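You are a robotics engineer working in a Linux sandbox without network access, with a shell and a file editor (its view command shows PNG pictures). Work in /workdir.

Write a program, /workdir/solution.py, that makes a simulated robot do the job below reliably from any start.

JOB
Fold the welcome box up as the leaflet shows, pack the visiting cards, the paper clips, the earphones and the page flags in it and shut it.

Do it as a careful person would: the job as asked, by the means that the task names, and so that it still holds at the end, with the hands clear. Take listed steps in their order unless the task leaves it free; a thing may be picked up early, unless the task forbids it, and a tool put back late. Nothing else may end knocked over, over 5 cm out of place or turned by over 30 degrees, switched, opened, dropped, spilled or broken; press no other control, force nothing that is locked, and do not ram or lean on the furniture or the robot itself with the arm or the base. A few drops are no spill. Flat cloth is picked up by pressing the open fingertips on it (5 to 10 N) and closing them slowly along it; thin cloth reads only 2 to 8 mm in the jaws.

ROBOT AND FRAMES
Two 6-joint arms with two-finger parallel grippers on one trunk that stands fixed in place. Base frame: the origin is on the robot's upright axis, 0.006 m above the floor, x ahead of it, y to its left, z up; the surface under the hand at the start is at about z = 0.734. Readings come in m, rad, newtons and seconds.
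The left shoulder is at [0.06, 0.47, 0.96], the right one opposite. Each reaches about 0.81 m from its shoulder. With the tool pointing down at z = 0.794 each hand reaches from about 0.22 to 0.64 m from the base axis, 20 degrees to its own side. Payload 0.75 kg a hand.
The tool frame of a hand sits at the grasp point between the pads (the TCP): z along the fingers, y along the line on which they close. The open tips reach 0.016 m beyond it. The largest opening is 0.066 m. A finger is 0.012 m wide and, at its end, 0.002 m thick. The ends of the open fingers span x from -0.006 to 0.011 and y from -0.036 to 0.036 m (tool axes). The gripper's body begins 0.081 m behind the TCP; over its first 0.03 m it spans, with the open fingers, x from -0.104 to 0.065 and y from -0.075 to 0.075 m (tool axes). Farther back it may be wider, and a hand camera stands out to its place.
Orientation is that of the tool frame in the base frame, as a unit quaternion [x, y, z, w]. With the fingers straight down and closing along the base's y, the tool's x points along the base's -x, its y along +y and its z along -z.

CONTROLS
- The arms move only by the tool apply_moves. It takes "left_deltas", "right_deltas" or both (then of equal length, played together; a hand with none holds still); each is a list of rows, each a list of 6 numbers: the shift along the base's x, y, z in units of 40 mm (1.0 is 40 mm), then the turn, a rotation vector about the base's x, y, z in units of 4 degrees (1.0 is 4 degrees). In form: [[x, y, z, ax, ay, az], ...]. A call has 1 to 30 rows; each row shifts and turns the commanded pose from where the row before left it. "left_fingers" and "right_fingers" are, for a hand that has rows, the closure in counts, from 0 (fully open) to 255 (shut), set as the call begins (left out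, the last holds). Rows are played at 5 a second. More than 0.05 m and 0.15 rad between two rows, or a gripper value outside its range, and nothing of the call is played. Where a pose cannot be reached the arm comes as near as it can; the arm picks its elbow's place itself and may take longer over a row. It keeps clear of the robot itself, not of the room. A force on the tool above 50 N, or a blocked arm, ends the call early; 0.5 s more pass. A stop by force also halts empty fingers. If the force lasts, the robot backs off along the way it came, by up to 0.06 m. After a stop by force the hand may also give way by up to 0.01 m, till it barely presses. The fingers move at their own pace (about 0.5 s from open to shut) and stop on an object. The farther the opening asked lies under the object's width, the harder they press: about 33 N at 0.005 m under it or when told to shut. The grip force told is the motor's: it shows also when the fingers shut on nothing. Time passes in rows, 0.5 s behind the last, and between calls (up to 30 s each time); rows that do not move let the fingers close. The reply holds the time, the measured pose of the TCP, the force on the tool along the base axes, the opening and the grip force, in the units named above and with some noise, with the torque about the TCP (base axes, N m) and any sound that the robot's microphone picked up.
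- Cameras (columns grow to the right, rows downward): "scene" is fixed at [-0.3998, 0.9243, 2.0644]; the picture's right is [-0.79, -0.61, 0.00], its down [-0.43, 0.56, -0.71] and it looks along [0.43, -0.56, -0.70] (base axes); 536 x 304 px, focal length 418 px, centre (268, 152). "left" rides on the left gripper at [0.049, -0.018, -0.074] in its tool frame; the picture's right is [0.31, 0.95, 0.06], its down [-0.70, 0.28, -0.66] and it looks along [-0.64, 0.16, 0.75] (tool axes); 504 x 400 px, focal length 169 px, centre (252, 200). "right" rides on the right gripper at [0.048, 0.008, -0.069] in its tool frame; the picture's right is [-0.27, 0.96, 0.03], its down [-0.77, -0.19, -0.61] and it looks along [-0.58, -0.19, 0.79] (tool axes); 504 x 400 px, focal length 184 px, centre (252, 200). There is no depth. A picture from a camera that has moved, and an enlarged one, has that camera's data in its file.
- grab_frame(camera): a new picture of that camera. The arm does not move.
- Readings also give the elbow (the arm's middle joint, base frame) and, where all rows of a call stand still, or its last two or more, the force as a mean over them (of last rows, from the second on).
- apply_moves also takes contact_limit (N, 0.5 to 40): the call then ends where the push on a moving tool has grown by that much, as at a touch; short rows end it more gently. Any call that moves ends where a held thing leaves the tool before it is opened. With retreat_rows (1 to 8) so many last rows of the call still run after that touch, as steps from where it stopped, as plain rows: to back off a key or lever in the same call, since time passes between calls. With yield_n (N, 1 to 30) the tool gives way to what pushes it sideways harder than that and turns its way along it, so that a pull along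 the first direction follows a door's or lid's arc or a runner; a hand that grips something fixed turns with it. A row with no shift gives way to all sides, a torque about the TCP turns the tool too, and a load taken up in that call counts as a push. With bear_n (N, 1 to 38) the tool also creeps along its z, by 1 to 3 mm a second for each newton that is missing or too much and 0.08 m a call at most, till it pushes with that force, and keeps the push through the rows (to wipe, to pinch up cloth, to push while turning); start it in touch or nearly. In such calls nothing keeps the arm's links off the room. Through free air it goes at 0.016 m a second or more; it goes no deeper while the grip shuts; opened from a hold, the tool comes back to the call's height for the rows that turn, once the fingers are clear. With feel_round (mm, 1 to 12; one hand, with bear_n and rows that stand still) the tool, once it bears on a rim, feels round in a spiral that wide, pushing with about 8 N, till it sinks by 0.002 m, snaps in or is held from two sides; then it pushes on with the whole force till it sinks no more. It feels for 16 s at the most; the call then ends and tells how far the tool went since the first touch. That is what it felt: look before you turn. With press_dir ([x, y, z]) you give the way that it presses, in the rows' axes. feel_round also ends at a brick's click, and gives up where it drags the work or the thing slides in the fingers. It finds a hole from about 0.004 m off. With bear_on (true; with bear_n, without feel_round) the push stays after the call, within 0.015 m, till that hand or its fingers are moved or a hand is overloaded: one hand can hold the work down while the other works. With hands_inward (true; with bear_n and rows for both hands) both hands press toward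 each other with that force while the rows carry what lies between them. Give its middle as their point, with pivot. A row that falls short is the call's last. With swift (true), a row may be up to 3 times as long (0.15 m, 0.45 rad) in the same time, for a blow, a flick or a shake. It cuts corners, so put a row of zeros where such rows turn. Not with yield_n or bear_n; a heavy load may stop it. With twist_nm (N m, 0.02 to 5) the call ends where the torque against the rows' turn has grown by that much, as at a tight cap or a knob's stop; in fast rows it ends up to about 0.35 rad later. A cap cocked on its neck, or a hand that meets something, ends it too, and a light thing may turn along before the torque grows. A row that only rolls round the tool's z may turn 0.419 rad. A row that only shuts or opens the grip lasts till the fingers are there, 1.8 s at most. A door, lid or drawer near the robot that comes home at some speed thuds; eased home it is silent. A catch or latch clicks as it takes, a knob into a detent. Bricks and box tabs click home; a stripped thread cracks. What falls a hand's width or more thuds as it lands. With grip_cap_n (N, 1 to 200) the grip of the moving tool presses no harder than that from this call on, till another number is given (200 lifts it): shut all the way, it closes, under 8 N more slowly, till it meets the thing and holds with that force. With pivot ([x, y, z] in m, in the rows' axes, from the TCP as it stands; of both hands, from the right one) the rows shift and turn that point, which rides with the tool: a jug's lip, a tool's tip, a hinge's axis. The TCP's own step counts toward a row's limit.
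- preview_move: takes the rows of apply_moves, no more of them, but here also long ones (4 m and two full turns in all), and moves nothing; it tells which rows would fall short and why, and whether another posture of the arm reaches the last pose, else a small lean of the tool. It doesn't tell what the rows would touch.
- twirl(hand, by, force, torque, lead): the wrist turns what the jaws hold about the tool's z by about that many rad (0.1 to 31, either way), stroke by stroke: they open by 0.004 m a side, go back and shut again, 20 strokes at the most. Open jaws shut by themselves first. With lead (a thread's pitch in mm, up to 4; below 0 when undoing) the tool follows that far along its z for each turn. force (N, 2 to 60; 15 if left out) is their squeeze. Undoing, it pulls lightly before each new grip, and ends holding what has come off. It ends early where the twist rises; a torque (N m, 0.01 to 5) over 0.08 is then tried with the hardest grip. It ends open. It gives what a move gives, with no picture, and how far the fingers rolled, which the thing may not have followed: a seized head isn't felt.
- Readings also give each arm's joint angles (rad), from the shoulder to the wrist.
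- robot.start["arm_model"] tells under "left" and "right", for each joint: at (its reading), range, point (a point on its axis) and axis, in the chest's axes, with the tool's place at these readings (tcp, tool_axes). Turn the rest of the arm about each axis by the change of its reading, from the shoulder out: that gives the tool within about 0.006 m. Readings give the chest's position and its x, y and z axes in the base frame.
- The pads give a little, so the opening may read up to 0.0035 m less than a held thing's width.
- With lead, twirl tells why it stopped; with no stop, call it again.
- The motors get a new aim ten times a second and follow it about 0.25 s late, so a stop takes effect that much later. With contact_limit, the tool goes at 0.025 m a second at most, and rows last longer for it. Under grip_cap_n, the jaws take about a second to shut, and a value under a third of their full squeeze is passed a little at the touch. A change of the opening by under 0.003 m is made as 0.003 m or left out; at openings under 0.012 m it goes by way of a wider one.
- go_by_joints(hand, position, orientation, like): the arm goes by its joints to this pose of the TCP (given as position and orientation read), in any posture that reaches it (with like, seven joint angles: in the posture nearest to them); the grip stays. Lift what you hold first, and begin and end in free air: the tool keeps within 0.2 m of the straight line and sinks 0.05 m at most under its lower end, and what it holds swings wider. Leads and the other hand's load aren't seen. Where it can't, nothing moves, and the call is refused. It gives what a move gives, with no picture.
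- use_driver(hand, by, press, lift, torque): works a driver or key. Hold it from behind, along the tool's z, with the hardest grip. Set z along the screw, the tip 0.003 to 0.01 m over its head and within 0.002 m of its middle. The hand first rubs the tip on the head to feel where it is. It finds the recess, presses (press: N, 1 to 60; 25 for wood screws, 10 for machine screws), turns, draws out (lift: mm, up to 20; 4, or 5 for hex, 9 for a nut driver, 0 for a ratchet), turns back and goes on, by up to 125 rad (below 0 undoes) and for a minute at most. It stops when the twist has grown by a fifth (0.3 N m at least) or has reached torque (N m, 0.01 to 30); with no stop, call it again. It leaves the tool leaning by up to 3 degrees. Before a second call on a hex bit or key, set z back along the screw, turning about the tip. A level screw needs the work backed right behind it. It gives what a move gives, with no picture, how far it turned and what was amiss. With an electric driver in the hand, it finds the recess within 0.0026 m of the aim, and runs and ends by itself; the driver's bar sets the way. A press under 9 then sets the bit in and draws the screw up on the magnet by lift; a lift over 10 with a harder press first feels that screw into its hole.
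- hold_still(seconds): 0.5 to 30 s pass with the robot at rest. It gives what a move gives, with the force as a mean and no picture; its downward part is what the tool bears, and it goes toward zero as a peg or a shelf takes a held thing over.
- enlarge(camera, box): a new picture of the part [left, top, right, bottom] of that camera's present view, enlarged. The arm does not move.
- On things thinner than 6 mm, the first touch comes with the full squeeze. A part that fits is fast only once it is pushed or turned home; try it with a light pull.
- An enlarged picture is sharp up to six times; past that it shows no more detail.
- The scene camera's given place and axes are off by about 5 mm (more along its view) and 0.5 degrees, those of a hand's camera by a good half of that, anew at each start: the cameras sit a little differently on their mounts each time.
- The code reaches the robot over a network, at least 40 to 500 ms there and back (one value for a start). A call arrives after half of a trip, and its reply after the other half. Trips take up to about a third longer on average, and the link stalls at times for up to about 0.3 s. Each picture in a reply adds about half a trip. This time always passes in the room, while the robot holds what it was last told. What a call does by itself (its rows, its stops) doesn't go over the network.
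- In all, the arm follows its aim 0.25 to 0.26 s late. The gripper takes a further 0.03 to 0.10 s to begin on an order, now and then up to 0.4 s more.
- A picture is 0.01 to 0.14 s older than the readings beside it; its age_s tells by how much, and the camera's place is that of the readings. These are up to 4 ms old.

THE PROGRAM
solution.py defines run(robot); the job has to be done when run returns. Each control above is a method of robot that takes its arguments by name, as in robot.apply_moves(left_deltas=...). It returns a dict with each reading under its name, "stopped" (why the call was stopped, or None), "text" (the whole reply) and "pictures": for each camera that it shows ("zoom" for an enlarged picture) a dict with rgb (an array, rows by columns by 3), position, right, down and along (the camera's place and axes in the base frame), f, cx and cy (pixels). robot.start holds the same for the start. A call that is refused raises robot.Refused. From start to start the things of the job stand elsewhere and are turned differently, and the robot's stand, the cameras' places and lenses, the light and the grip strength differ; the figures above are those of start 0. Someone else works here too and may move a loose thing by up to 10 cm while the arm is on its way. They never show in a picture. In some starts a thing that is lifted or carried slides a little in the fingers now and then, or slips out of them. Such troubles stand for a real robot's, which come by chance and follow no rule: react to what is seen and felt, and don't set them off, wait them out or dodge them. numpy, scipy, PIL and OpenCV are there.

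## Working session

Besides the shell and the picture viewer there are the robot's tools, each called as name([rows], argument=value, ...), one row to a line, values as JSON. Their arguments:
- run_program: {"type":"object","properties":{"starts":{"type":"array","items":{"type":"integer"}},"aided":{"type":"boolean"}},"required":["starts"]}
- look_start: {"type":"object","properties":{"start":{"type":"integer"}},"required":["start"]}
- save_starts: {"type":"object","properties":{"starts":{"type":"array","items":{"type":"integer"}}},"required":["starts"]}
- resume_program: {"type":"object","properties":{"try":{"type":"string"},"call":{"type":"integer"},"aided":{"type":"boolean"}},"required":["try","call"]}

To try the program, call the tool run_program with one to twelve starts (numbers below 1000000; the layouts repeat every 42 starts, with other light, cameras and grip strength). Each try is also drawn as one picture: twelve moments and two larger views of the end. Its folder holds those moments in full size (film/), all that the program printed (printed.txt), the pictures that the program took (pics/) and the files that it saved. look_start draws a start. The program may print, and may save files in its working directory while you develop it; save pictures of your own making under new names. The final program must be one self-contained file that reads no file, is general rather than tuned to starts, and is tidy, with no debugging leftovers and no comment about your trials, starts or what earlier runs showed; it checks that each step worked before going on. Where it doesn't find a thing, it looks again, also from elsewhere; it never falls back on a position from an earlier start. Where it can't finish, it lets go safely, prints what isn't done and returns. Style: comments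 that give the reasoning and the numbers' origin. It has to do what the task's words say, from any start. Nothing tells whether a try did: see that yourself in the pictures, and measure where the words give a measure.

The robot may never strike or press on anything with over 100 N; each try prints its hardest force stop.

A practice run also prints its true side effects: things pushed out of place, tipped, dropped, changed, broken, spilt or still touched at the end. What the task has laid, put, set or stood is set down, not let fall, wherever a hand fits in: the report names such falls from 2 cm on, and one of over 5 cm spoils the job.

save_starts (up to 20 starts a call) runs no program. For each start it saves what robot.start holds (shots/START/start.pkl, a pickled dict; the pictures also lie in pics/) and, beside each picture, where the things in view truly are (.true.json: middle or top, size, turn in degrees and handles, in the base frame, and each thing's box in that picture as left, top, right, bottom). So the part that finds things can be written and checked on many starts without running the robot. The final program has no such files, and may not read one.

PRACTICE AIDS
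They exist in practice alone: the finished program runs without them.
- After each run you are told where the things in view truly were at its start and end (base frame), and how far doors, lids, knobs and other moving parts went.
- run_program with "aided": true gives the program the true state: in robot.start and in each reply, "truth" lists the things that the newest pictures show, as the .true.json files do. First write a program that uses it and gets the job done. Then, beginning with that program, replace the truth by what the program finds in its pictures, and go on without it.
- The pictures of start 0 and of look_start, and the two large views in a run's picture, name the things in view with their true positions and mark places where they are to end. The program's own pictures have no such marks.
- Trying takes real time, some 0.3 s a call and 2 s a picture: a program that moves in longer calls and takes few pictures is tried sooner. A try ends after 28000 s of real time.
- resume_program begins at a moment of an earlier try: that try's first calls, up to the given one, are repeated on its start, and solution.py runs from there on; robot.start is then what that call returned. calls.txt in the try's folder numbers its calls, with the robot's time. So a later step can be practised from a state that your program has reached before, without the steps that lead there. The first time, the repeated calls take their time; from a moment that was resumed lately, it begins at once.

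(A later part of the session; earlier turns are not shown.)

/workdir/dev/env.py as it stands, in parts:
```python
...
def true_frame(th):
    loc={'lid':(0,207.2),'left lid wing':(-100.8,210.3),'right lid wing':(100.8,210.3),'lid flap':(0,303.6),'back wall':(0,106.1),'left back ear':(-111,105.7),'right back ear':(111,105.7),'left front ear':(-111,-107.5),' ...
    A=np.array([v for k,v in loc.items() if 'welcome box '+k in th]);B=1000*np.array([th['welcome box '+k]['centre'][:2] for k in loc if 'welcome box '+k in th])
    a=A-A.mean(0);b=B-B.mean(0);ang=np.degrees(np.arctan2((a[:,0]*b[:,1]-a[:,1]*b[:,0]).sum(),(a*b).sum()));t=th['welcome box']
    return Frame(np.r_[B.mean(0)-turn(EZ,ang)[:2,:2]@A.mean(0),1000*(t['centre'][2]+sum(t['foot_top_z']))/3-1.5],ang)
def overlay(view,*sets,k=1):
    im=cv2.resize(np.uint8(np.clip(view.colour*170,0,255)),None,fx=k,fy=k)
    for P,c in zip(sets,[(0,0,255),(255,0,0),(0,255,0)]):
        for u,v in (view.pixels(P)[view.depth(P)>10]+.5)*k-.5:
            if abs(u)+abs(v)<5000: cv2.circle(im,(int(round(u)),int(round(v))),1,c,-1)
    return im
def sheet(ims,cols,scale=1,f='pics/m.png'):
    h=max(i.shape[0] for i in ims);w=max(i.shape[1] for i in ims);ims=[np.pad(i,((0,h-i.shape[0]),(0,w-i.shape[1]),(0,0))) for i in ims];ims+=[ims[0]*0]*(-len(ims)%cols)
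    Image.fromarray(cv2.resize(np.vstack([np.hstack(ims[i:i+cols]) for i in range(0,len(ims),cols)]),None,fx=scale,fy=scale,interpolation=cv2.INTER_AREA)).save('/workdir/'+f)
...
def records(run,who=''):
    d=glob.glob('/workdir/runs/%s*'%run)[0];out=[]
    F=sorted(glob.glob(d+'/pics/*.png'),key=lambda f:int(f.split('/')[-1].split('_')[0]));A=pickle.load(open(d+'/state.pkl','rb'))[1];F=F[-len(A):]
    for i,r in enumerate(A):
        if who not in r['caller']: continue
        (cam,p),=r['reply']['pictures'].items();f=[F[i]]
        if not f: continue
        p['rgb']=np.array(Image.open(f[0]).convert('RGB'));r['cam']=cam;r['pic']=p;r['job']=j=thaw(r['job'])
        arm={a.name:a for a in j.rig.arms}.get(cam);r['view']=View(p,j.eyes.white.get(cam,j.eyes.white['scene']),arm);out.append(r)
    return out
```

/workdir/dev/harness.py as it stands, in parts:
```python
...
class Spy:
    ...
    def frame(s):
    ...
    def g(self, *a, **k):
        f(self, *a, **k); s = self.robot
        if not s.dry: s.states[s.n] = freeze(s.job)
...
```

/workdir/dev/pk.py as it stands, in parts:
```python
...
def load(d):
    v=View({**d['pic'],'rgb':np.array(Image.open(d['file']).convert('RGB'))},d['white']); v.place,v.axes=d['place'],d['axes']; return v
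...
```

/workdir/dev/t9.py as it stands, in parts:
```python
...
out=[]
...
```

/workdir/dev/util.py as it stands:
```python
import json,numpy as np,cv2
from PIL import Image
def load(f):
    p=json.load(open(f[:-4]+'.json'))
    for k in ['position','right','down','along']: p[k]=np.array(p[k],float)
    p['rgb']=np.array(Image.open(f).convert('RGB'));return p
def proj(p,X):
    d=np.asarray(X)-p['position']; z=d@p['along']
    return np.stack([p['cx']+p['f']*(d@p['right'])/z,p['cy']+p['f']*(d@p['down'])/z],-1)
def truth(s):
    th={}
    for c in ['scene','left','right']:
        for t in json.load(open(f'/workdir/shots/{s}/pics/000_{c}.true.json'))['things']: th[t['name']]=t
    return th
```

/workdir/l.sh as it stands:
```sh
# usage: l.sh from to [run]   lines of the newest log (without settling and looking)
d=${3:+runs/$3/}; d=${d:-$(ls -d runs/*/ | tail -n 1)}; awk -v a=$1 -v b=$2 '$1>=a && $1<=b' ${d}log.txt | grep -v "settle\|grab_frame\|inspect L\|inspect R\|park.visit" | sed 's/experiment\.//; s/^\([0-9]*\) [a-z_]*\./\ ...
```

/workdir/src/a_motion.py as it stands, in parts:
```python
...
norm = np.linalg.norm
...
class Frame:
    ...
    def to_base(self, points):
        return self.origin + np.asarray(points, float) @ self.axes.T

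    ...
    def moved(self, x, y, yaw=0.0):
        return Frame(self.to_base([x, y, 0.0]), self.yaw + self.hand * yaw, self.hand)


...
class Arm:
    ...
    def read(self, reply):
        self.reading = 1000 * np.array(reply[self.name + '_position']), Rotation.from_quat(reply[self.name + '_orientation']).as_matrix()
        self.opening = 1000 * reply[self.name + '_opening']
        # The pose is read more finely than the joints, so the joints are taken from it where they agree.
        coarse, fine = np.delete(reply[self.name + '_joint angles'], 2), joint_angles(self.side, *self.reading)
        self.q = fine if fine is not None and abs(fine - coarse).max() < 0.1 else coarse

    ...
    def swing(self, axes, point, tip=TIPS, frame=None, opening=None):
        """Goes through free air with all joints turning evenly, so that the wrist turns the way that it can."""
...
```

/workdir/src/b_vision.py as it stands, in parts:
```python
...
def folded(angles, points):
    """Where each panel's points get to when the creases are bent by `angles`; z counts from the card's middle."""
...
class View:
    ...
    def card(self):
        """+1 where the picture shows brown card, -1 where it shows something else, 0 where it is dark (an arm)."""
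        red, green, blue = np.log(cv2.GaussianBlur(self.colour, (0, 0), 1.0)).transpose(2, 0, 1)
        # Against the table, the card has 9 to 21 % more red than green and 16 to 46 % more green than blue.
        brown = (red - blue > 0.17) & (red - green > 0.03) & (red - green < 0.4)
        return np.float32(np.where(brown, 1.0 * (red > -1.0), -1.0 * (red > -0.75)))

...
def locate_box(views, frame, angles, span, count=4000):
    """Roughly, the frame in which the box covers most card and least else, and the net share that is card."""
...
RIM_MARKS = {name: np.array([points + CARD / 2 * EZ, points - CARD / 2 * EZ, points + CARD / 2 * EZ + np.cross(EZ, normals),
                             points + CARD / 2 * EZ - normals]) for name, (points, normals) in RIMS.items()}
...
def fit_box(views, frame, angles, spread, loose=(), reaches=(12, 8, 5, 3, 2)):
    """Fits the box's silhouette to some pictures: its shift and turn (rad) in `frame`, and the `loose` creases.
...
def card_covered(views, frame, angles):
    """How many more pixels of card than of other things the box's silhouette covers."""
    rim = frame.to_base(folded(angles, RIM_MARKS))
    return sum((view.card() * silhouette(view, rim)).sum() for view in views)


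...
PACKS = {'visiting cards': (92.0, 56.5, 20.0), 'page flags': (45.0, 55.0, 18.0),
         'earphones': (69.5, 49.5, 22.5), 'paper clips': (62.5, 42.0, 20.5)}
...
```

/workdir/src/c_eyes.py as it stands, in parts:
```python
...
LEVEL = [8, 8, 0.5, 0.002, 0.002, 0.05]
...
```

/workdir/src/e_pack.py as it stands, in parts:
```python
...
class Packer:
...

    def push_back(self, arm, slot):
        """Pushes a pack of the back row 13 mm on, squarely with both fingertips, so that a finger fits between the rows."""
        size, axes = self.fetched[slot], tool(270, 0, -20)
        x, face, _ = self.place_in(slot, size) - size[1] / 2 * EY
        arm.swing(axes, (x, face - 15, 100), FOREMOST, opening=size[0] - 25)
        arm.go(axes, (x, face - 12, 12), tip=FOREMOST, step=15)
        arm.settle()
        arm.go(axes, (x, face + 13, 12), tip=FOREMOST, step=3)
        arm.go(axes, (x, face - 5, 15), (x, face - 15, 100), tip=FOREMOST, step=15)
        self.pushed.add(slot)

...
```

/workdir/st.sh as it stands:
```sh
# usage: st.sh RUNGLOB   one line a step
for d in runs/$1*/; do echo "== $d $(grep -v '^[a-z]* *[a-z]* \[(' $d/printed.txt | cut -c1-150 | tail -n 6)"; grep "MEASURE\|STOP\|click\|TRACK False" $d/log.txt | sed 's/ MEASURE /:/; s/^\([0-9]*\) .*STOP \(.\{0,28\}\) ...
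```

```bash
cd /workdir && ls runs | tail -n 9 && grep -n "pack\|PACK\|TRACK" runs/075_start9/log.txt | tail -n 60 | cut -c1-150 | head -5; sh l.sh 640 816 075_start9 | cut -c1-140 | head -90
```

```text
074_start4
075_start10
075_start11
075_start12
075_start13
075_start4
075_start6
075_start8
075_start9
66:65 PACK flags 2/20 0.81 err -3,0,0 size -1,1
67:65 PACK flags 1/20 0.81 err -3,1,-0 size -1,1
107:104 PACK hones 2/20 0.86 err -0,0,-0 size -1,-1
108:104 PACK hones 1/20 0.86 err 0,0,-0 size -0,-1
167:162 TRACK True err -2,7,0.3 at 392,-159,6 t305
640 fold RW158 
641 fold L 92,248,47.8 e1,0,-1 F7,-3,-1 RW94 
642 fold L 98,245,88.9 e1,-3,-1 F1,0,3 
646 TRACK True err -0,0,0.3 at 405,-113,-1 t1400
646 MEASURE RW=94/94
647 fold L -126,250,80.5 e2,2,0 F-5,4,2 w65.9 box0,0,0 tilt3 
648 fold L -127,249,3.5 e1,1,-1 F-1,1,-2 
653 fold L -103,243,25.9 e1,-5,4 f4,0,2 F5,0,3 LW58 
654 fold L -54,243,19.3 e0,-5,4 f1,0,-3 F6,-1,-4 LW148 box0,-1,0 tilt3 
655 insist L -54,243,18.3 e1,-5,3 f3,0,-5 F6,-1,-5 LW150 
656 fold LW151 box-1,-1,0 tilt3 
657 fold L -91,246,51.0 e0,-2,2 F-5,4,2 LW90 
658 fold L -95,248,91.6 e2,0,2 F1,-1,4 
662 TRACK True err -0,1,0.2 at 404,-113,-1 t1445
662 MEASURE LW=90/90
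663 pry L 0,327,81.2 e0,-2,1 F-1,-1,-3 w65.9 box0,-1,0 tilt3 
664 pry L -2,327,6.5 e-2,-1,0 F-1,1,-2 
668 touch L 0,329,0.6 e0,1,4 F2,-4,-9 
669 pry L 0,330,0.6 e0,1,-0 f0,0,-4 F-2,1,1 
670 pry L 0,326,0.5 e0,-1,-0 f0,-7,-4 F9,-14,-9 
671 give_way L 0,325,0.5 e0,0,-0 f0,-7,-4 F10,-14,-9 
672 pry L 0,325,0.4 e0,-1,-0 f0,-15,-2 F6,-19,-6 
673 pry L 2,323,31.4 e2,-1,2 F-5,4,4 FL14 box0,-1,-1 tilt3 
674 pry L -1,351,99.2 e-1,-2,0 F0,0,3 
678 TRACK True err -0,1,0.7 at 404,-113,-1 t1468
678 MEASURE FL=18/14
679 fold L 3,331,83.2 e3,1,3 F-1,0,-2 w65.9 
680 fold L 3,330,5.3 e3,-1,1 F-1,0,-2 
685 fold L 2,309,25.7 e2,3,3 f0,-4,2 F1,-5,1 FL51 
686 fold L 3,269,31.8 e3,1,4 f0,-3,-1 F5,-7,-3 FL119 
687 fold 
688 fold L 2,291,51.2 e2,-1,2 F-5,5,2 FL70 
689 fold L 3,298,92.6 e3,-1,3 F0,0,3 
693 TRACK True err -0,-0,0.6 at 404,-114,-1 t1507
693 MEASURE FL=66/70
694 let_go R -1,158,112.8 e-1,1,-0 F0,0,3 BW4 box0,0,-1 
695 grip_wall R 1,-77,110.7 e1,1,1 F-6,-5,1 w35.9 
696 grip_wall R 1,-79,63.1 e1,-1,3 F-2,-1,-2 
698 grip_wall R 1,-77,15.5 e1,1,1 F-1,-2,-3 
699 grip_wall R 1,-77,15.4 e1,1,0 F0,-2,-4 w8.7 FW90 IW88 box1,0,-1 
700 grip_wall R 2,-78,15.3 e2,0,0 F6,6,-4 box1,-1,-1 
701 lift_lid L 1,349,151.7 e1,-1,2 F-1,1,-2 w0.0 box1,0,-1 
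702 lift_lid L -1,347,97.2 e-1,2,2 F3,-1,-2 LID-1 
703 lift_lid R 0,-86,15.5 e0,0,-0 F-1,0,-4 box-2,-10,0 tilt27 
704 lift_lid L -1,258,64.6 e-1,0,3 F3,-2,-4 
705 lift_lid R 0,-77,15.9 e0,1,1 F4,5,-3 box-2,0,-1 
706 release_wall R 0,-78,15.5 e0,0,1 F5,6,-2 w35.7 FW89 WT91 
707 release_wall R -1,-76,114.3 e-1,2,-1 F-1,1,4 
708 hold R 0,-17,101.3 e0,1,1 F-1,-1,-2 w65.7 
709 hold R -1,-19,10.3 e-1,-1,1 F-1,-1,-3 box-2,-1,-1 
714 touch R 1,-16,2.3 e1,2,2 F3,3,-5 
715 press R 1,-16,2.0 e0,0,-0 f0,0,-32 F-3,-4,-26 
716 get_behind_lid L 2,207,103.9 e2,2,4 F0,-2,3 LID3 
717 get_behind_lid L 2,178,101.8 e2,3,2 F5,-4,-3 
718 get_behind_lid L 3,138,87.6 e3,3,3 F5,-5,-3 w59.7 LID7 
719 get_behind_lid L 3,133,71.5 e3,3,1 F3,-3,2 BW78 
720 raise_back_wall L 3,140,8.2 e3,2,2 F4,-6,-2 w0.0 LB88 BW62 LID5 
724 raise_back_wall L -1,138,1.4 e-1,0,-1 F4,-5,-3 
725 touch L -1,131,1.6 e-1,2,-0 F4,-6,-4 BW64 
726 press L -22,106,11.1 e-22,-25,9 f0,-13,0 F-1,-1,4 BW75 LID6 
727 raise_back_wall L -37,84,41.7 e-14,10,-15 f0,-7,-5 F17,-30,-11 LB113 BW91 LID1 
728 raise_back_wall L -29,80,42.0 e-29,-6,4 f0,-4,0 F23,-31,-18 LB114 box4,-6,-1 
729 raise_back_wall box5,-6,-2 
730 raise_back_wall L -4,315,111.9 e-4,-2,2 F-5,3,3 LB86 BW43 
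731 let_go R 4,-16,111.2 e3,0,-1 F0,2,4 
735 TRACK True err -2,-0,0.5 at 409,-111,-1 t1613
735 MEASURE BW=42/43 LID=1/0
737 grip_wall R 1,-76,112.4 e1,2,2 F-6,-4,1 w35.7 
738 grip_wall R 0,-76,60.2 e0,2,0 F-2,0,-3 
742 grip_wall R 1,-77,17.6 e1,1,3 F-1,-1,-3 
743 grip_wall R 0,-77,17.2 e0,1,2 F-2,-2,-4 w8.6 FW90 IW89 BW42 
744 grip_wall R 2,-78,17.5 e2,0,2 F6,7,-1 box4,-1,-1 
745 release_wall R 0,-77,17.7 e0,1,3 F4,6,-1 w35.5 FW89 WT90 
746 release_wall R 0,-77,116.0 e0,1,1 F0,0,3 
750 TRACK True err -3,1,0.2 at 407,-0,-0 t1644
750 MEASURE BW=41/42 LID=-0/0
751 visit L 133,351,250.0 e-4,0,-0 F8,-3,2 w65.9 box3,-1,0 
753 visit L 32,351,251.8 e-5,1,2 F-6,2,-2 w65.9 
755 visit L -66,349,249.1 e-3,-1,-1 F-6,1,-0 w65.9 
758 visit R 138,-350,252.4 e-3,-1,2 F-10,-4,-2 w65.5 
760 visit R 40,-349,253.8 e-1,0,4 F-7,-3,-1 w65.5 
762 visit R -58,-348,253.8 e1,2,4 F-6,-2,-2 w65.5 
768 TRACK True err -3,1,0.2 at 407,-0,-0 t1683
769 take R 198,-420,156.8 e3,0,-2 F13,0,1 w65.5 
771 take R 195,-406,102.4 e1,1,2 F-1,-1,-2 w65.5 
772 PACK hones 2/20 0.89 err 1,-0,1 size -1,-1
772 PACK hones 1/20 0.91 err 1,-0,1 size -1,-1
773 grasp R 195,-385,42.3 e0,3,2 F-2,0,-1 w62.5 
776 grasp R 195,-387,12.9 e0,1,1 F-2,0,-2 
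777 grasp R 194,-387,10.1 e-1,1,-2 F-2,1,-2 w46.2 
```

```bash
cd /workdir && awk '$1>=777' runs/075_start9/log.txt | cut -c1-170 | head -50; awk '$1>=723 && $1<=729' runs/075_start9/log.txt | cut -c1-200
```

```text
777 take.grasp R 194,-387,10.1 e-1,1,-2 F-2,1,-2 w46.2  
778 take.grasp R 194,-387,10.1 e-1,1,-2 F-2,0,-2 w46.2  
779 move.carry R 195,-387,109.5 e0,1,-2 F0,0,5  
780 move.carry R 85,-130,106.0 e121,-128,-6 F-8,-6,3  
781 move.carry R -36,-1,111.2 e0,1,-1 F3,5,1  
782 move.carry R -36,-1,111.2 e0,1,-1 F3,6,-0  
783 carry.view grab_frame right
783 TRACK True err 49,124,30.7 at 459,123,30 t1716
784 attempt.stand_clear L 72,277,221.4 e-2,0,0 F2,-1,3 w65.9  box-104,-82,-31 
785 attempt.stand_clear L 72,277,221.4 e-2,0,0 F2,-2,3  
786 attempt.stand_clear L 72,277,221.4 e-2,0,0 F2,-1,2  
787 park.visit L 75,277,221.3 e-2,0,1 F3,-1,0 w65.9  
788 attempt.stand_clear R -138,-64,111.1 e0,-1,-0 F9,5,1 w58.1  box-104,-81,-31 thud
789 attempt.stand_clear R -138,-64,111.1 e0,-1,-0 F9,5,0  
790 attempt.stand_clear R -138,-64,129.9 e0,-1,-0 F2,0,4  
791 park.visit R -306,-402,218.5 e19,13,-1 F-7,2,-0 w65.9  box-104,-81,0 
792 park.visit R -327,-415,222.0 e-1,1,2 F-7,3,-1 w65.9  box-104,-81,-31 
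793 attempt.stand_clear R -328,-415,223.3 e-1,0,1 F-5,0,0 w65.9  
794 attempt.stand_clear R -328,-415,223.3 e-1,0,1 F-5,1,0  
795 attempt.stand_clear R -328,-415,223.3 e-1,0,1 F-6,1,-1  
796 park.visit R -326,-415,219.1 e0,0,-1 F2,1,-2 w65.9  
797 attempt.stand_clear L 73,278,221.4 e-2,1,0 F4,-2,1 w65.9  
798 attempt.stand_clear L 73,278,221.4 e-2,1,0 F4,-3,2  
799 attempt.stand_clear L 73,278,221.4 e-2,1,0 F4,-3,2  
800 park.visit L 75,276,221.2 e-2,0,1 F0,0,-2 w65.9  
801 attempt.stand_clear L 74,277,221.2 e0,0,0 F0,0,1 w65.9  
802 attempt.stand_clear L 74,277,221.2 e0,0,0 F1,1,0  
803 attempt.stand_clear L 74,277,221.2 e0,0,0 F0,1,0  
804 park.visit L 75,276,221.2 e-2,0,1 F0,0,-2 w65.9  
805 attempt.stand_clear R -326,-415,217.5 e0,0,-2 F2,0,0 w65.9  
806 attempt.stand_clear R -326,-415,217.5 e0,0,-2 F2,0,-0  
807 attempt.stand_clear R -326,-415,217.5 e0,0,-2 F3,0,0  
808 park.visit R -325,-415,218.5 e0,0,-1 F-3,1,2 w65.9  
809 do.stand_clear L 72,278,220.2 e-2,2,-1 F4,-2,1 w65.9  
810 do.stand_clear L 72,278,220.2 e-2,2,-1 F3,-3,1  
811 do.stand_clear L 72,278,220.2 e-2,2,-1 F2,-3,2  
812 park.visit L 74,277,218.6 e-3,1,-1 F0,0,-1 w65.9  
813 do.stand_clear R -325,-415,219.0 e0,0,0 F-5,2,-0 w65.9  
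814 do.stand_clear R -325,-415,219.0 e0,0,0 F-5,2,0  
815 do.stand_clear R -325,-415,219.0 e0,0,0 F-5,2,-0  
816 park.visit R -325,-415,220.3 e0,0,0 F-4,1,1 w65.9  
723 raise_back_wall.settle L 0,139,6.3 e0,1,0 F2,-4,-2  
724 stand_lid_up.raise_back_wall L -1,138,1.4 e-1,0,-1 F4,-5,-3  
725 raise_back_wall.touch L -1,131,1.6 e-1,2,-0 F4,-6,-4 BW64 
726 raise_back_wall.press L -22,106,11.1 e-22,-25,9 f0,-13,0 F-1,-1,4 BW75 LID6 
727 stand_lid_up.raise_back_wall L -37,84,41.7 e-14,10,-15 f0,-7,-5 F17,-30,-11 LB113 BW91 LID1 
728 stand_lid_up.raise_back_wall L -29,80,42.0 e-29,-6,4 f0,-4,0 F23,-31,-18 LB114 box4,-6,-1 
729 stand_lid_up.raise_back_wall  box5,-6,-2 
```

```bash
cd /workdir && sh st.sh 075_start11; sh l.sh 255 345 075_start11 | cut -c1-150 | head -100
```

```text
== runs/075_start11/ Trouble: the inner wall has jammed
Trouble: the box has slid from under the holding hand
Trouble: the box has slid from under the holding hand
Not done: lock its tabs; fold the back wall up; fold the lid's wings and flap; stand the lid up; pack the four things; shut the lid
73:STOP(stopped in row 4 (right hand) 129:LS=16/11 154:RS=38/40 180:LS=82/80 194:RS=78/79 205:LS=78/76 205:LB=84/86 216:RS=72/74 216:RB=86/86 238:LS=78/76 238:LF=76/77 251:RS=74/74 251:RF=76/78 266:WT=10/10 288:FW=60/53 293:LB=84/86 293:RB=86/86 338:LB=84/86 338:RB=86/87 369:LB=86/86 369:RB=86/87 
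256 touch R 1,-188,0.1 e1,-1,3 F1,1,-6 
257 pry R 0,-190,0.0 e0,-2,-0 f0,0,-4 F-5,-3,3 
258 pry R -2,-184,1.0 e-2,2,1 f0,7,-4 F6,9,-8 
259 give_way R -2,-183,0.9 e-2,0,1 f0,7,-4 F8,14,-10 
260 pry R -2,-183,0.9 e-2,0,1 f0,10,-2 F6,14,-8 
261 pry R -3,-176,48.3 e0,1,1 F-6,-5,2 WT10 
262 pry R -1,-207,117.2 e1,0,0 F0,1,4 
266 TRACK True err -0,7,0.4 at 407,-4,2 t595
266 MEASURE WT=10/10
267 raise_front_wall R 39,-207,51.9 e1,-2,2 F-1,0,-3 w0.0 
268 raise_front_wall R 38,-195,5.1 e0,0,2 F5,2,-3 
271 raise_front_wall R 37,-162,47.0 e-1,-2,1 f0,3,1 F3,6,2 FW6 WT39 IW13 
272 push_wall_upright R 36,-143,60.0 e-2,-1,-0 f0,2,0 F0,2,-3 w15.7 FW12 WT54 IW15 
273 push_wall_upright R 36,-130,67.1 e-2,0,0 f0,2,0 F0,3,-3 w32.5 FW19 WT58 IW14 
274 push_wall_upright R 38,-116,73.0 e0,-1,1 f0,2,0 F6,3,-4 w49.3 FW26 WT66 IW13 
275 push_wall_upright R 40,-99,77.4 e2,-4,1 f0,2,0 F6,8,-6 w50.4 FW38 WT68 IW10 
276 push_wall_upright R 42,-78,50.6 e4,3,12 f0,6,0 F5,8,-9 LS73 RS73 LF108 RF107 FW95 WT29 IW2 
277 insist R 43,-78,50.5 e5,3,11 f0,3,0 F2,6,-9 RS72 
278 insist R 43,-78,50.2 e5,3,11 f0,0,0 F4,4,-10 LF106 RF105 FW94 
279 insist R 49,-84,50.2 e11,-3,11 f0,-3,0 F2,3,-11 LF94 RF94 FW89 
280 insist R 51,-84,50.4 e13,-3,11 f0,0,0 F0,4,-8 LF93 FW88 
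281 insist R 45,-79,50.5 e7,2,12 f0,3,0 F2,5,-8 LS74 RS73 LF103 RF102 FW94 
282 raise_front_wall 
283 raise_front_wall R 39,-171,79.8 e1,0,1 F-5,-2,4 LF77 RF78 FW53 WT34 IW3 
284 let_go L 2,72,112.4 e1,1,-1 F-6,5,2 box0,-6,0 
288 TRACK True err -1,5,-0.2 at 406,-5,1 t642
288 MEASURE FW=60/53
289 lock_front_wall R 0,-199,170.2 e0,1,0 F-7,-3,1 box1,-5,0 
293 TRACK True err -1,8,-0.1 at 406,-2,2 t653
293 MEASURE LB=84/86
293 MEASURE RB=86/86
294 pin_ears L -1,80,109.4 e-1,0,-1 F-1,1,-2 w65.8 box0,-8,0 
295 pin_ears L -1,81,66.0 e-1,1,-0 F3,-2,-4 
297 pin_ears L -2,78,49.3 e-2,-2,0 f0,-1,-8 F5,-3,-13 RS75 LB87 RB91 
298 pin_ears L -1,76,47.2 e-1,-3,-0 f0,-1,-12 F3,-2,-16 w58.5 LS78 RS78 LF78 LB90 RB93 FW51 
299 pin_ears L -1,75,45.2 e-1,-4,0 f0,-1,-12 F4,-2,-16 w52.9 LS80 RS80 RB94 FW46 
300 pin_ears L -2,75,43.4 e-2,-3,0 f0,-1,-12 F4,-3,-16 w47.6 LS83 RS83 RF79 LB91 FW41 
301 pin_ears L -1,75,41.4 e-1,-3,-0 f0,-1,-12 F4,-2,-17 w42.0 LS85 RS85 LF77 RF77 LB90 RB93 FW31 
302 pin_ears L -1,75,39.4 e-1,-2,0 f0,-1,-12 F5,-3,-14 w37.0 LS87 RS87 LF76 RF76 RB92 FW23 
303 press L -1,75,37.0 e0,-1,-2 f0,-1,-27 F2,3,-30 LS90 RS90 LB91 FW11 
307 TRACK True err -1,8,-0.2 at 406,-2,2 t675
308 lock_front_wall R 39,-196,110.8 e1,-1,1 F-7,-2,2 w0.0 
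309 roll_inner_wall R 40,-185,56.6 e2,0,2 F-1,0,-2 
310 push_wall_upright R 37,-141,61.1 e-1,1,1 f0,2,0 F8,5,-3 w16.2 LB91 FW10 WT48 IW5 
311 push_wall_upright R 38,-130,68.8 e0,0,2 f0,2,0 F-1,1,-3 w33.3 LB90 WT46 
312 push_wall_upright R 39,-117,72.5 e1,-2,1 f0,2,0 F7,6,-5 w50.4 WT47 IW4 
313 push_wall_upright R 47,-107,74.8 e9,-12,-1 f0,2,0 F6,10,-5 w50.7 LS88 RS88 LF77 RF77 LB91 RB93 FW18 WT72 IW8 box0,-7,0 
314 push_wall_upright R 52,-111,38.7 e14,-25,-0 f0,3,0 F5,18,-2 LS87 RS87 LF80 RF80 LB92 RB94 FW32 WT109 IW5 box1,-7,0 
315 insist R 47,-84,53.4 e9,2,14 f0,6,0 F-4,2,-1 LS89 RS89 LF88 RF88 LB91 RB93 FW62 WT100 
316 roll_inner_wall R 45,-51,96.5 e7,4,17 f0,4,-2 F-1,2,-5 w53.2 RS90 IW6 
317 insist R 44,-50,96.3 e6,5,17 f0,5,-5 F-3,3,-7 LF90 FW63 
318 insist R 44,-49,95.9 e6,6,16 f0,5,-8 F-1,3,-10 FW64 
319 insist R 44,-49,95.8 e6,6,16 f0,4,-10 F0,3,-12 
320 release_wall R 44,-51,99.8 e6,5,20 F1,1,-6 w65.5 LS90 LF88 LB90 FW57 WT103 
321 release_wall R 39,-56,180.2 e1,-1,1 F0,1,3 LF85 RF86 FW29 WT57 IW3 
322 stand_clear R 39,-55,181.2 e0,0,1 F-1,1,3 w65.8 
323 stand_clear R 39,-55,181.2 e0,0,1 F1,1,3 
324 stand_clear R 39,-55,181.3 e0,0,1 F0,0,3 
326 stand_clear L -2,74,42.3 e0,-2,6 F-1,1,-8 w44.5 LS84 RS83 LF78 RF78 LB93 RB96 
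327 stand_clear L -2,74,42.3 e0,-2,6 F-2,2,-8 
328 stand_clear L -1,77,124.7 e1,1,0 F0,1,3 LS81 RS79 LB86 RB87 
333 TRACK True err -4,8,-0.4 at 404,-1,1 t717
334 lock_front_wall R 1,-201,170.8 e1,-1,1 F-7,-4,1 box4,-9,0 
338 TRACK True err -0,8,0.5 at 408,-1,2 t724
338 MEASURE LB=84/86
338 MEASURE RB=86/87
339 pin_ears L -1,82,108.5 e-1,2,-1 F-2,1,-2 w65.8 box0,-8,0 
340 pin_ears L -2,82,65.9 e-2,2,-0 F4,-4,-3 
342 pin_ears L -3,79,47.3 e-3,-1,-2 f0,-1,-8 F6,-3,-12 RS81 LB88 RB92 
343 pin_ears L -3,76,45.3 e-3,-3,0 f0,-1,-12 F4,-3,-15 w58.5 LS83 RS84 LB91 RB94 
344 pin_ears L -2,76,43.2 e-2,-2,-0 f0,-1,-12 F4,-2,-16 w52.9 LS86 RS86 
345 pin_ears L -3,75,41.1 e-3,-3,-0 f0,-1,-12 F3,-2,-15 w47.6 LS88 RS89 LF77 LB92 RB95 FW16 WT56 
```

```bash
cd /workdir && cat > dev/t20.py <<'EOF'
# usage: t20.py RUNGLOB step key,key   -> values of some angles before and after each run of log lines that name `step`
import sys,glob,re
for d in sorted(sum([glob.glob('runs/%s*/'%g) for g in sys.argv[1].split(',')],[])):
    A={};was=False;out=[]
    keys=sys.argv[3].split(',')
    try: L=open(d+'log.txt').read().splitlines()
    except Exception: continue
    for l in L:
        w=l.split()
        if len(w)<2 or w[1] in('TRACK','MEASURE','PACK'): continue
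        now=sys.argv[2] in w[1]
        if now and not was: out.append('| %s: '%w[0]+' '.join('%s%s'%(k,A.get(k,0)) for k in keys))
        if was and not now: out.append('-> '+' '.join('%s'%A.get(k,0) for k in keys))
        was=now
        for k,v in re.findall(r' (LS|RS|LF|RF|LB|RB|FW|WT|IW|BW|LID|LW|RW|FL)(-?\d+)',l): A[k]=v
    print(d[5:-1],*out)
EOF
python3 dev/t20.py 072,074,075 pin_ears LS,LF,RF,FW,WT
```

```text
072_start1 | 341: LS74 LF76 RF79 FW53 WT27 -> 92 88 88 50 27 | 378: LS78 LF78 RF79 FW51 WT27 -> 92 89 79 50 27 | 399: LS78 LF77 RF78 FW50 WT27 -> 92 89 78 50 27
072_start10 | 336: LS73 LF77 RF79 FW53 WT30 -> 92 89 88 50 30
072_start16 | 244: LS73 LF78 RF78 FW54 WT21 -> 90 88 86 50 21
072_start4
072_start6 | 291: LS73 LF78 RF78 FW54 WT29 -> 92 88 87 51 29
072_start7 | 338: LS73 LF78 RF78 FW53 WT28 -> 90 87 89 50 28
072_start8
074_start1 | 367: LS75 LF78 RF77 FW53 WT27 -> 92 89 87 50 27
074_start4 | 390: LS73 LF77 RF78 FW53 WT8 -> 92 89 87 50 8
075_start10 | 375: LS74 LF78 RF78 FW54 WT22 -> 92 89 88 51 22
075_start11 | 294: LS74 LF77 RF78 FW53 WT34 -> 90 76 76 11 34 | 339: LS81 LF78 RF78 FW28 WT57 -> 92 76 77 7 56 | 370: LS81 LF76 RF77 FW13 WT56 -> 92 76 76 4 56
075_start12 | 347: LS74 LF78 RF80 FW54 WT30 -> 92 89 89 51 30
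075_start13 | 310: LS73 LF77 RF78 FW54 WT8 -> 92 89 88 50 8
075_start4 | 395: LS73 LF78 RF78 FW53 WT7 -> 92 89 87 49 7
075_start6 | 306: LS74 LF77 RF78 FW54 WT27 -> 92 89 88 50 27
075_start8 | 421: LS74 LF78 RF78 FW50 WT28 -> 92 89 87 48 28
075_start9 | 384: LS74 LF78 RF76 FW53 WT30 -> 90 88 86 50 30
```

```bash
cd /workdir && sh l.sh 346 400 075_start11 | cut -c1-130 | grep -v stand_clear | head -30; echo; grep -n "box[-0-9]" runs/075_start4/log.txt | head -12 | cut -c1-140
```

```text
346 pin_ears L -2,76,39.4 e-2,-2,0 f0,-1,-12 F4,-3,-15 w42.3 LS90 RS91 LF76 RF77 LB91 RB94 FW7 
347 pin_ears L -2,74,37.3 e-2,-3,-0 f0,-1,-12 F2,-1,-14 w37.8 LS92 RS92 LB93 RB96 
348 press L -2,73,36.6 e0,-1,-1 f0,-1,-27 F0,-1,-33 LB94 
352 TRACK True err 0,-36,0.1 at 408,-45,2 t747
364 TRACK True err 9,-27,0.6 at 417,-36,2 t768
365 lock_front_wall R 0,-200,171.4 e0,0,1 F-8,-3,-0 box-8,28,-1 
369 TRACK True err 1,9,0.6 at 409,-0,2 t776
369 MEASURE LB=86/86
369 MEASURE RB=86/87
370 pin_ears L 0,81,110.3 e0,1,0 F0,0,-2 w66.1 box-1,-8,-1 
371 pin_ears L 1,80,67.3 e1,0,1 F5,-3,-3 
374 pin_ears L -3,78,47.0 e-3,-2,-2 f0,-1,-8 F6,-3,-11 RS82 LB87 RB93 
375 pin_ears L -3,76,45.1 e-3,-3,0 f0,-1,-12 F4,-2,-15 w58.8 LS83 RS84 LB91 RB95 
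376 pin_ears L -3,75,43.0 e-3,-4,-0 f0,-1,-12 F2,-3,-16 w52.1 LS86 RS87 
377 pin_ears L -3,75,41.2 e-3,-4,0 f0,-1,-12 F3,-2,-16 w47.9 LS89 RS90 RB96 FW12 
378 pin_ears L -3,75,39.1 e-3,-3,-0 f0,-1,-12 F4,-4,-15 w42.6 LS91 RS91 RF76 FW4 
379 pin_ears L -2,74,37.0 e-2,-3,-0 f0,-1,-12 F4,-3,-15 w37.0 LS92 RS92 
380 press L -1,73,36.4 e1,-1,-1 f0,-1,-27 F2,-1,-32 LB92 
384 TRACK True err 0,-37,0.0 at 408,-46,2 t801

4:4 park.visit L 107,413,218.2 e1,-1,-2 F-5,5,-0 w66.0  box-17,-14,1 
5:5 park.visit R -229,-313,217.3 e-1,-1,-3 F-5,1,-0 w66.0  box-17,-14,0 
6:6 calibrate.visit L 20,178,155.9 e-1,0,-4 F4,-8,1 w66.0  box-17,-14,1 
26:26 park.visit L 106,415,220.3 e-1,1,0 F-4,5,-0 w66.0  box-17,-14,0 
27:27 calibrate.visit R -106,-92,157.0 e-1,2,-3 F7,2,-0 w66.0  box-17,-14,1 
47:47 park.visit R -229,-312,217.9 e-2,0,-2 F-6,2,0 w66.0  box-17,-14,0 
59:59 park.visit L 125,439,218.6 e1,0,-1 F0,-1,-1 w66.0  box-16,15,0 
61:61 calibrate.visit L 28,205,158.8 e-1,-1,-1 F2,-7,-1 w66.0  box-16,15,-1 
81:81 park.visit L 123,438,218.7 e-2,0,-1 F-5,5,-2 w66.0  box-16,15,0 
82:82 calibrate.visit R -105,-59,157.5 e1,3,-3 F6,2,0 w66.0  box-16,15,-1 
102:102 park.visit R -240,-275,218.2 e-2,0,-2 F-3,0,1 w66.0  box-16,15,0 
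103:103 survey.visit L 250,326,246.4 e-1,3,-4 F7,-6,4 w66.0  box0,9,0 
```

```bash
cd /workdir
cat > dev/t21.py <<'EOF'
exec(open('dev/env.py').read())
def cands(views,j,loose=()):
    o=[]
    for span in (None,(25,25,8),(130,130,45)):
        f=locate_box(views,j.rig.frame,j.angles,span)[0] if span else j.rig.frame
        fit=fit_box(views,f,j.angles,LEVEL+[15]*len(loose),loose); g=f.moved(*fit.shift[:2],np.degrees(fit.swing[2]))
        o.append((fit,g,card_covered(views,g,fit.angles)/sum((v.card()>0).sum() for v in views)))
    return o
if __name__=='__main__':
  ims=[]
  for run in sys.argv[1:]:
    for r in records(run,'carry'):
        j=r['job']; o=cands([r['view']],j,['back wall'])
        print(run,r['n'],r['cam'][0],*['| %d %.2f c%.2f d%.0f'%(f.points,f.share,c,norm(g.origin-j.rig.frame.origin)) for f,g,c in o])
        if len(ims)<6: ims.append(overlay(r['view'],j.rig.frame.to_base(folded(j.angles,RIM_MARKS)[0])))
  sheet(ims,3,0.7)
EOF
python3 dev/t21.py 075_start9 075_start4 075_start6 075_start8 075_start10 075_start12 075_start13 074_start1
```

```text
075_start9 783 r | 45 0.98 c0.97 d1 | 18 0.69 c0.85 d41 | 50 0.77 c0.62 d133
075_start4 800 l | 64 0.97 c0.92 d2 | 17 0.74 c0.90 d25 | 55 0.98 c0.92 d2
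075_start4 833 r | 61 0.97 c0.90 d1 | 25 0.78 c0.84 d11 | 23 0.92 c0.62 d56
075_start4 902 l | 44 0.96 c0.66 d3 | 30 1.00 c0.60 d24 | 36 0.92 c0.55 d84
075_start4 931 r | 61 0.97 c0.59 d2 | 62 0.98 c0.59 d2 | 64 0.98 c0.59 d2
075_start6 719 l | 105 0.96 c0.15 d1 | 105 0.96 c0.15 d1 | 14 0.61 c0.42 d140
075_start6 752 l | 57 0.95 c0.76 d1 | 57 0.95 c0.76 d1 | 59 0.95 c0.76 d1
075_start6 794 r | 68 0.88 c0.84 d2 | 67 0.87 c0.84 d2 | 25 0.62 c0.73 d36
075_start6 823 r | 52 0.96 c0.64 d1 | 52 0.98 c0.64 d1 | 13 0.72 c0.53 d33
075_start8 793 l | 132 0.99 c0.97 d2 | 72 0.94 c0.95 d12 | 36 0.78 c0.86 d113
075_start8 827 r | 68 1.00 c0.88 d1 | 69 1.00 c0.88 d1 | 25 0.57 c0.56 d144
075_start8 870 r | 64 0.96 c0.29 d1 | 66 0.99 c0.29 d1 | 45 0.69 c0.79 d125
075_start8 904 l | 62 0.98 c0.60 d2 | 67 1.00 c0.60 d2 | 42 0.84 c0.61 d84
075_start10 738 l | 125 0.98 c0.94 d1 | 124 0.99 c0.94 d1 | 56 0.85 c0.85 d114
075_start10 770 r | 94 0.85 c0.88 d1 | 94 0.85 c0.88 d1 | 7 0.88 c0.66 d132
075_start10 814 l | 23 1.00 c0.23 d1 | 3 0.60 c0.28 d34 | 5 0.83 c0.57 d119
075_start10 847 r | 155 0.97 c0.77 d1 | 156 0.97 c0.77 d1 | 72 0.71 c0.73 d103
075_start12 810 l | 27 1.00 c-0.10 d6 | 0 0.00 c-0.20 d35 | 35 0.90 c0.86 d160
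075_start12 843 r | 58 0.92 c0.78 d1 | 11 0.73 c0.63 d34 | 9 0.64 c0.62 d137
075_start12 882 l | 44 1.00 c0.82 d8 | 44 1.00 c0.82 d8 | 26 0.84 c0.65 d67
075_start12 908 r | 143 0.88 c0.70 d2 | 142 0.88 c0.70 d2 | 141 0.89 c0.70 d2
075_start13 684 r | 72 0.97 c0.71 d1 | 52 0.88 c0.64 d25 | 8 0.62 c0.50 d154
075_start13 718 l | 129 0.96 c0.74 d0 | 130 0.96 c0.74 d0 | 131 0.96 c0.74 d0
075_start13 758 l | 55 0.95 c0.73 d1 | 53 0.95 c0.73 d1 | 55 0.95 c0.73 d1
075_start13 788 r | 146 0.95 c0.81 d1 | 149 0.96 c0.81 d1 | 147 0.98 c0.81 d1
074_start1 729 l | 103 0.97 c0.32 d2 | 41 0.85 c0.21 d26 | 63 0.90 c0.86 d121
074_start1 759 r | 51 0.91 c0.80 d5 | 49 0.92 c0.80 d5 | 29 0.64 c0.62 d72
074_start1 802 r | 106 1.00 c0.80 d15 | 106 1.00 c0.80 d15 | 5 0.29 c0.49 d143
074_start1 834 l | 46 0.96 c0.29 d1 | 7 0.54 c0.19 d39 | 18 0.49 c0.49 d164
```

View /workdir/pics/m.png

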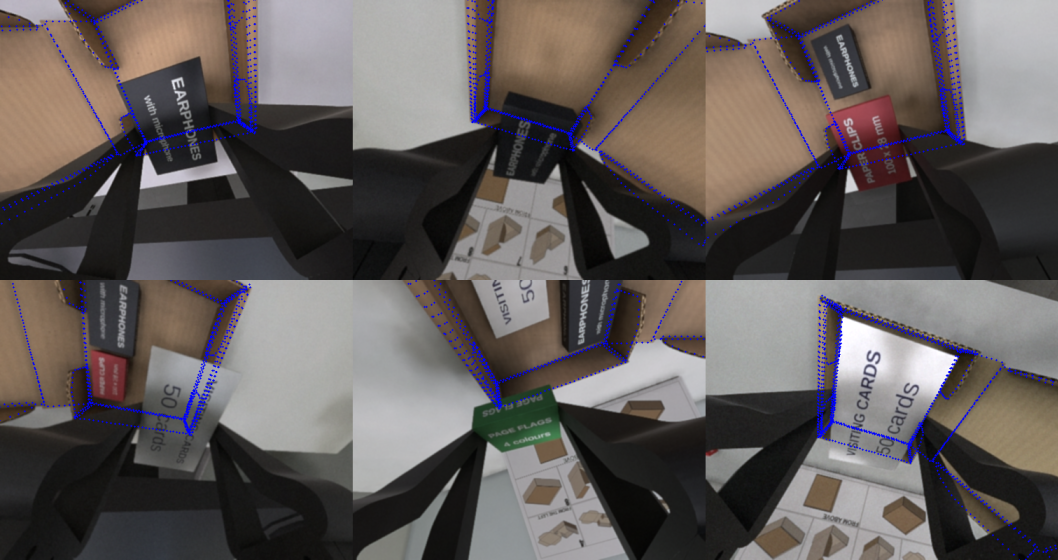

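```bash
cd /workdir && cat > dev/t22.py <<'EOF'
exec(open('dev/env.py').read())
import re,os
for d in sorted(sum([glob.glob('runs/%s*/'%g) for g in sys.argv[1:]],[])):
    if not os.path.exists(d+'state.pkl'): continue
    A=pickle.load(open(d+'state.pkl','rb'))[1]; L=[(int(l.split()[0]),l.split()[1]) for l in open(d+'log.txt') if l[0].isdigit() and len(l.split())>1]; o=[]
    for a,b in zip(A,A[1:]):
        steps={w.split('.')[-1] for n,w in L if a['n']<n<b['n']}-{'TRACK','MEASURE','PACK','settle'}
        for k in [*PACKS,'welcome box']:
            if k in a['th'] and k in b['th']:
                s=1000*norm(np.subtract(a['th'][k]['centre'],b['th'][k]['centre']))
                if s>12 and not steps&({'carry','push_back'} if k in PACKS else {'drag','grip_wall'}): o.append('%d-%d %s %d %s'%(a['n'],b['n'],k[-5:],s,'/'.join(sorted(steps))[:24]))
    print(d[5:-1],'; '.join(o))
EOF
python3 dev/t22.py 068 072 074 075 | cut -c1-330
```

```text
068_start0 65-76 cards 68 grasp/take; 83-103 cards 71 grasp/move/visit; 119-139 flags 78 grasp/move/visit; 155-178 clips 224 grasp/move/visit; 771-792 cards 383 grasp/inspect/move/visit
068_start16 243-311 e box 14 insist/inspect/let_go/lo
068_start2 65-86 clips 98 grasp/move/visit; 639-664 cards 493 grasp/inspect/move/visit
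068_start3 65-88 cards 150 grasp/move/visit; 105-126 hones 174 grasp/move/visit; 656-678 cards 385 grasp/inspect/move/visit
068_start5 65-87 cards 177 grasp/move/visit; 103-123 flags 86 grasp/move/visit; 751-773 cards 364 grasp/inspect/move/visit
072_start1 174-186 e box 12 give_way/inspect/pry/tou; 339-374 e box 28 insist/inspect/lock_fron; 376-395 e box 28 inspect/lock_front_wall/
072_start10 334-401 e box 13 bear_on_wall/insist/insp; 438-470 e box 13 get_behind_lid/hold/insp; 495-516 e box 19 give_way/inspect/pry/tou; 1038-1052 flags 17 insist/inspect/let_go/sh
072_start16 
072_start4 171-187 e box 18 give_way/inspect/pry/tou; 189-202 e box 18 give_way/inspect/pry/tou; 204-221 e box 14 give_way/inspect/pry/sta; 251-269 e box 13 give_way/inspect/pry/tou; 271-288 e box 17 give_way/inspect/pry/tou; 290-308 e box 31 give_way/inspect/pry/sta; 357-372 e box 15 give_way/inspect/pry/tou; 374-386 e box 20 g
072_start6 
072_start7 65-75 cards 60 grasp/take
072_start8 76-85 flags 81 grasp/take
074_start1 380-433 e box 15 bear_on_wall/insist/insp; 773-787 e box 14 push_back/take
074_start4 
075_start10 65-77 cards 80 grasp/take
075_start11 
075_start12 701-715 cards 72 grasp/take
075_start13 
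075_start4 864-876 cards 67 grasp/take
075_start6 
075_start8 435-489 e box 19 bear_on_wall/insist/insp
075_start9 
```

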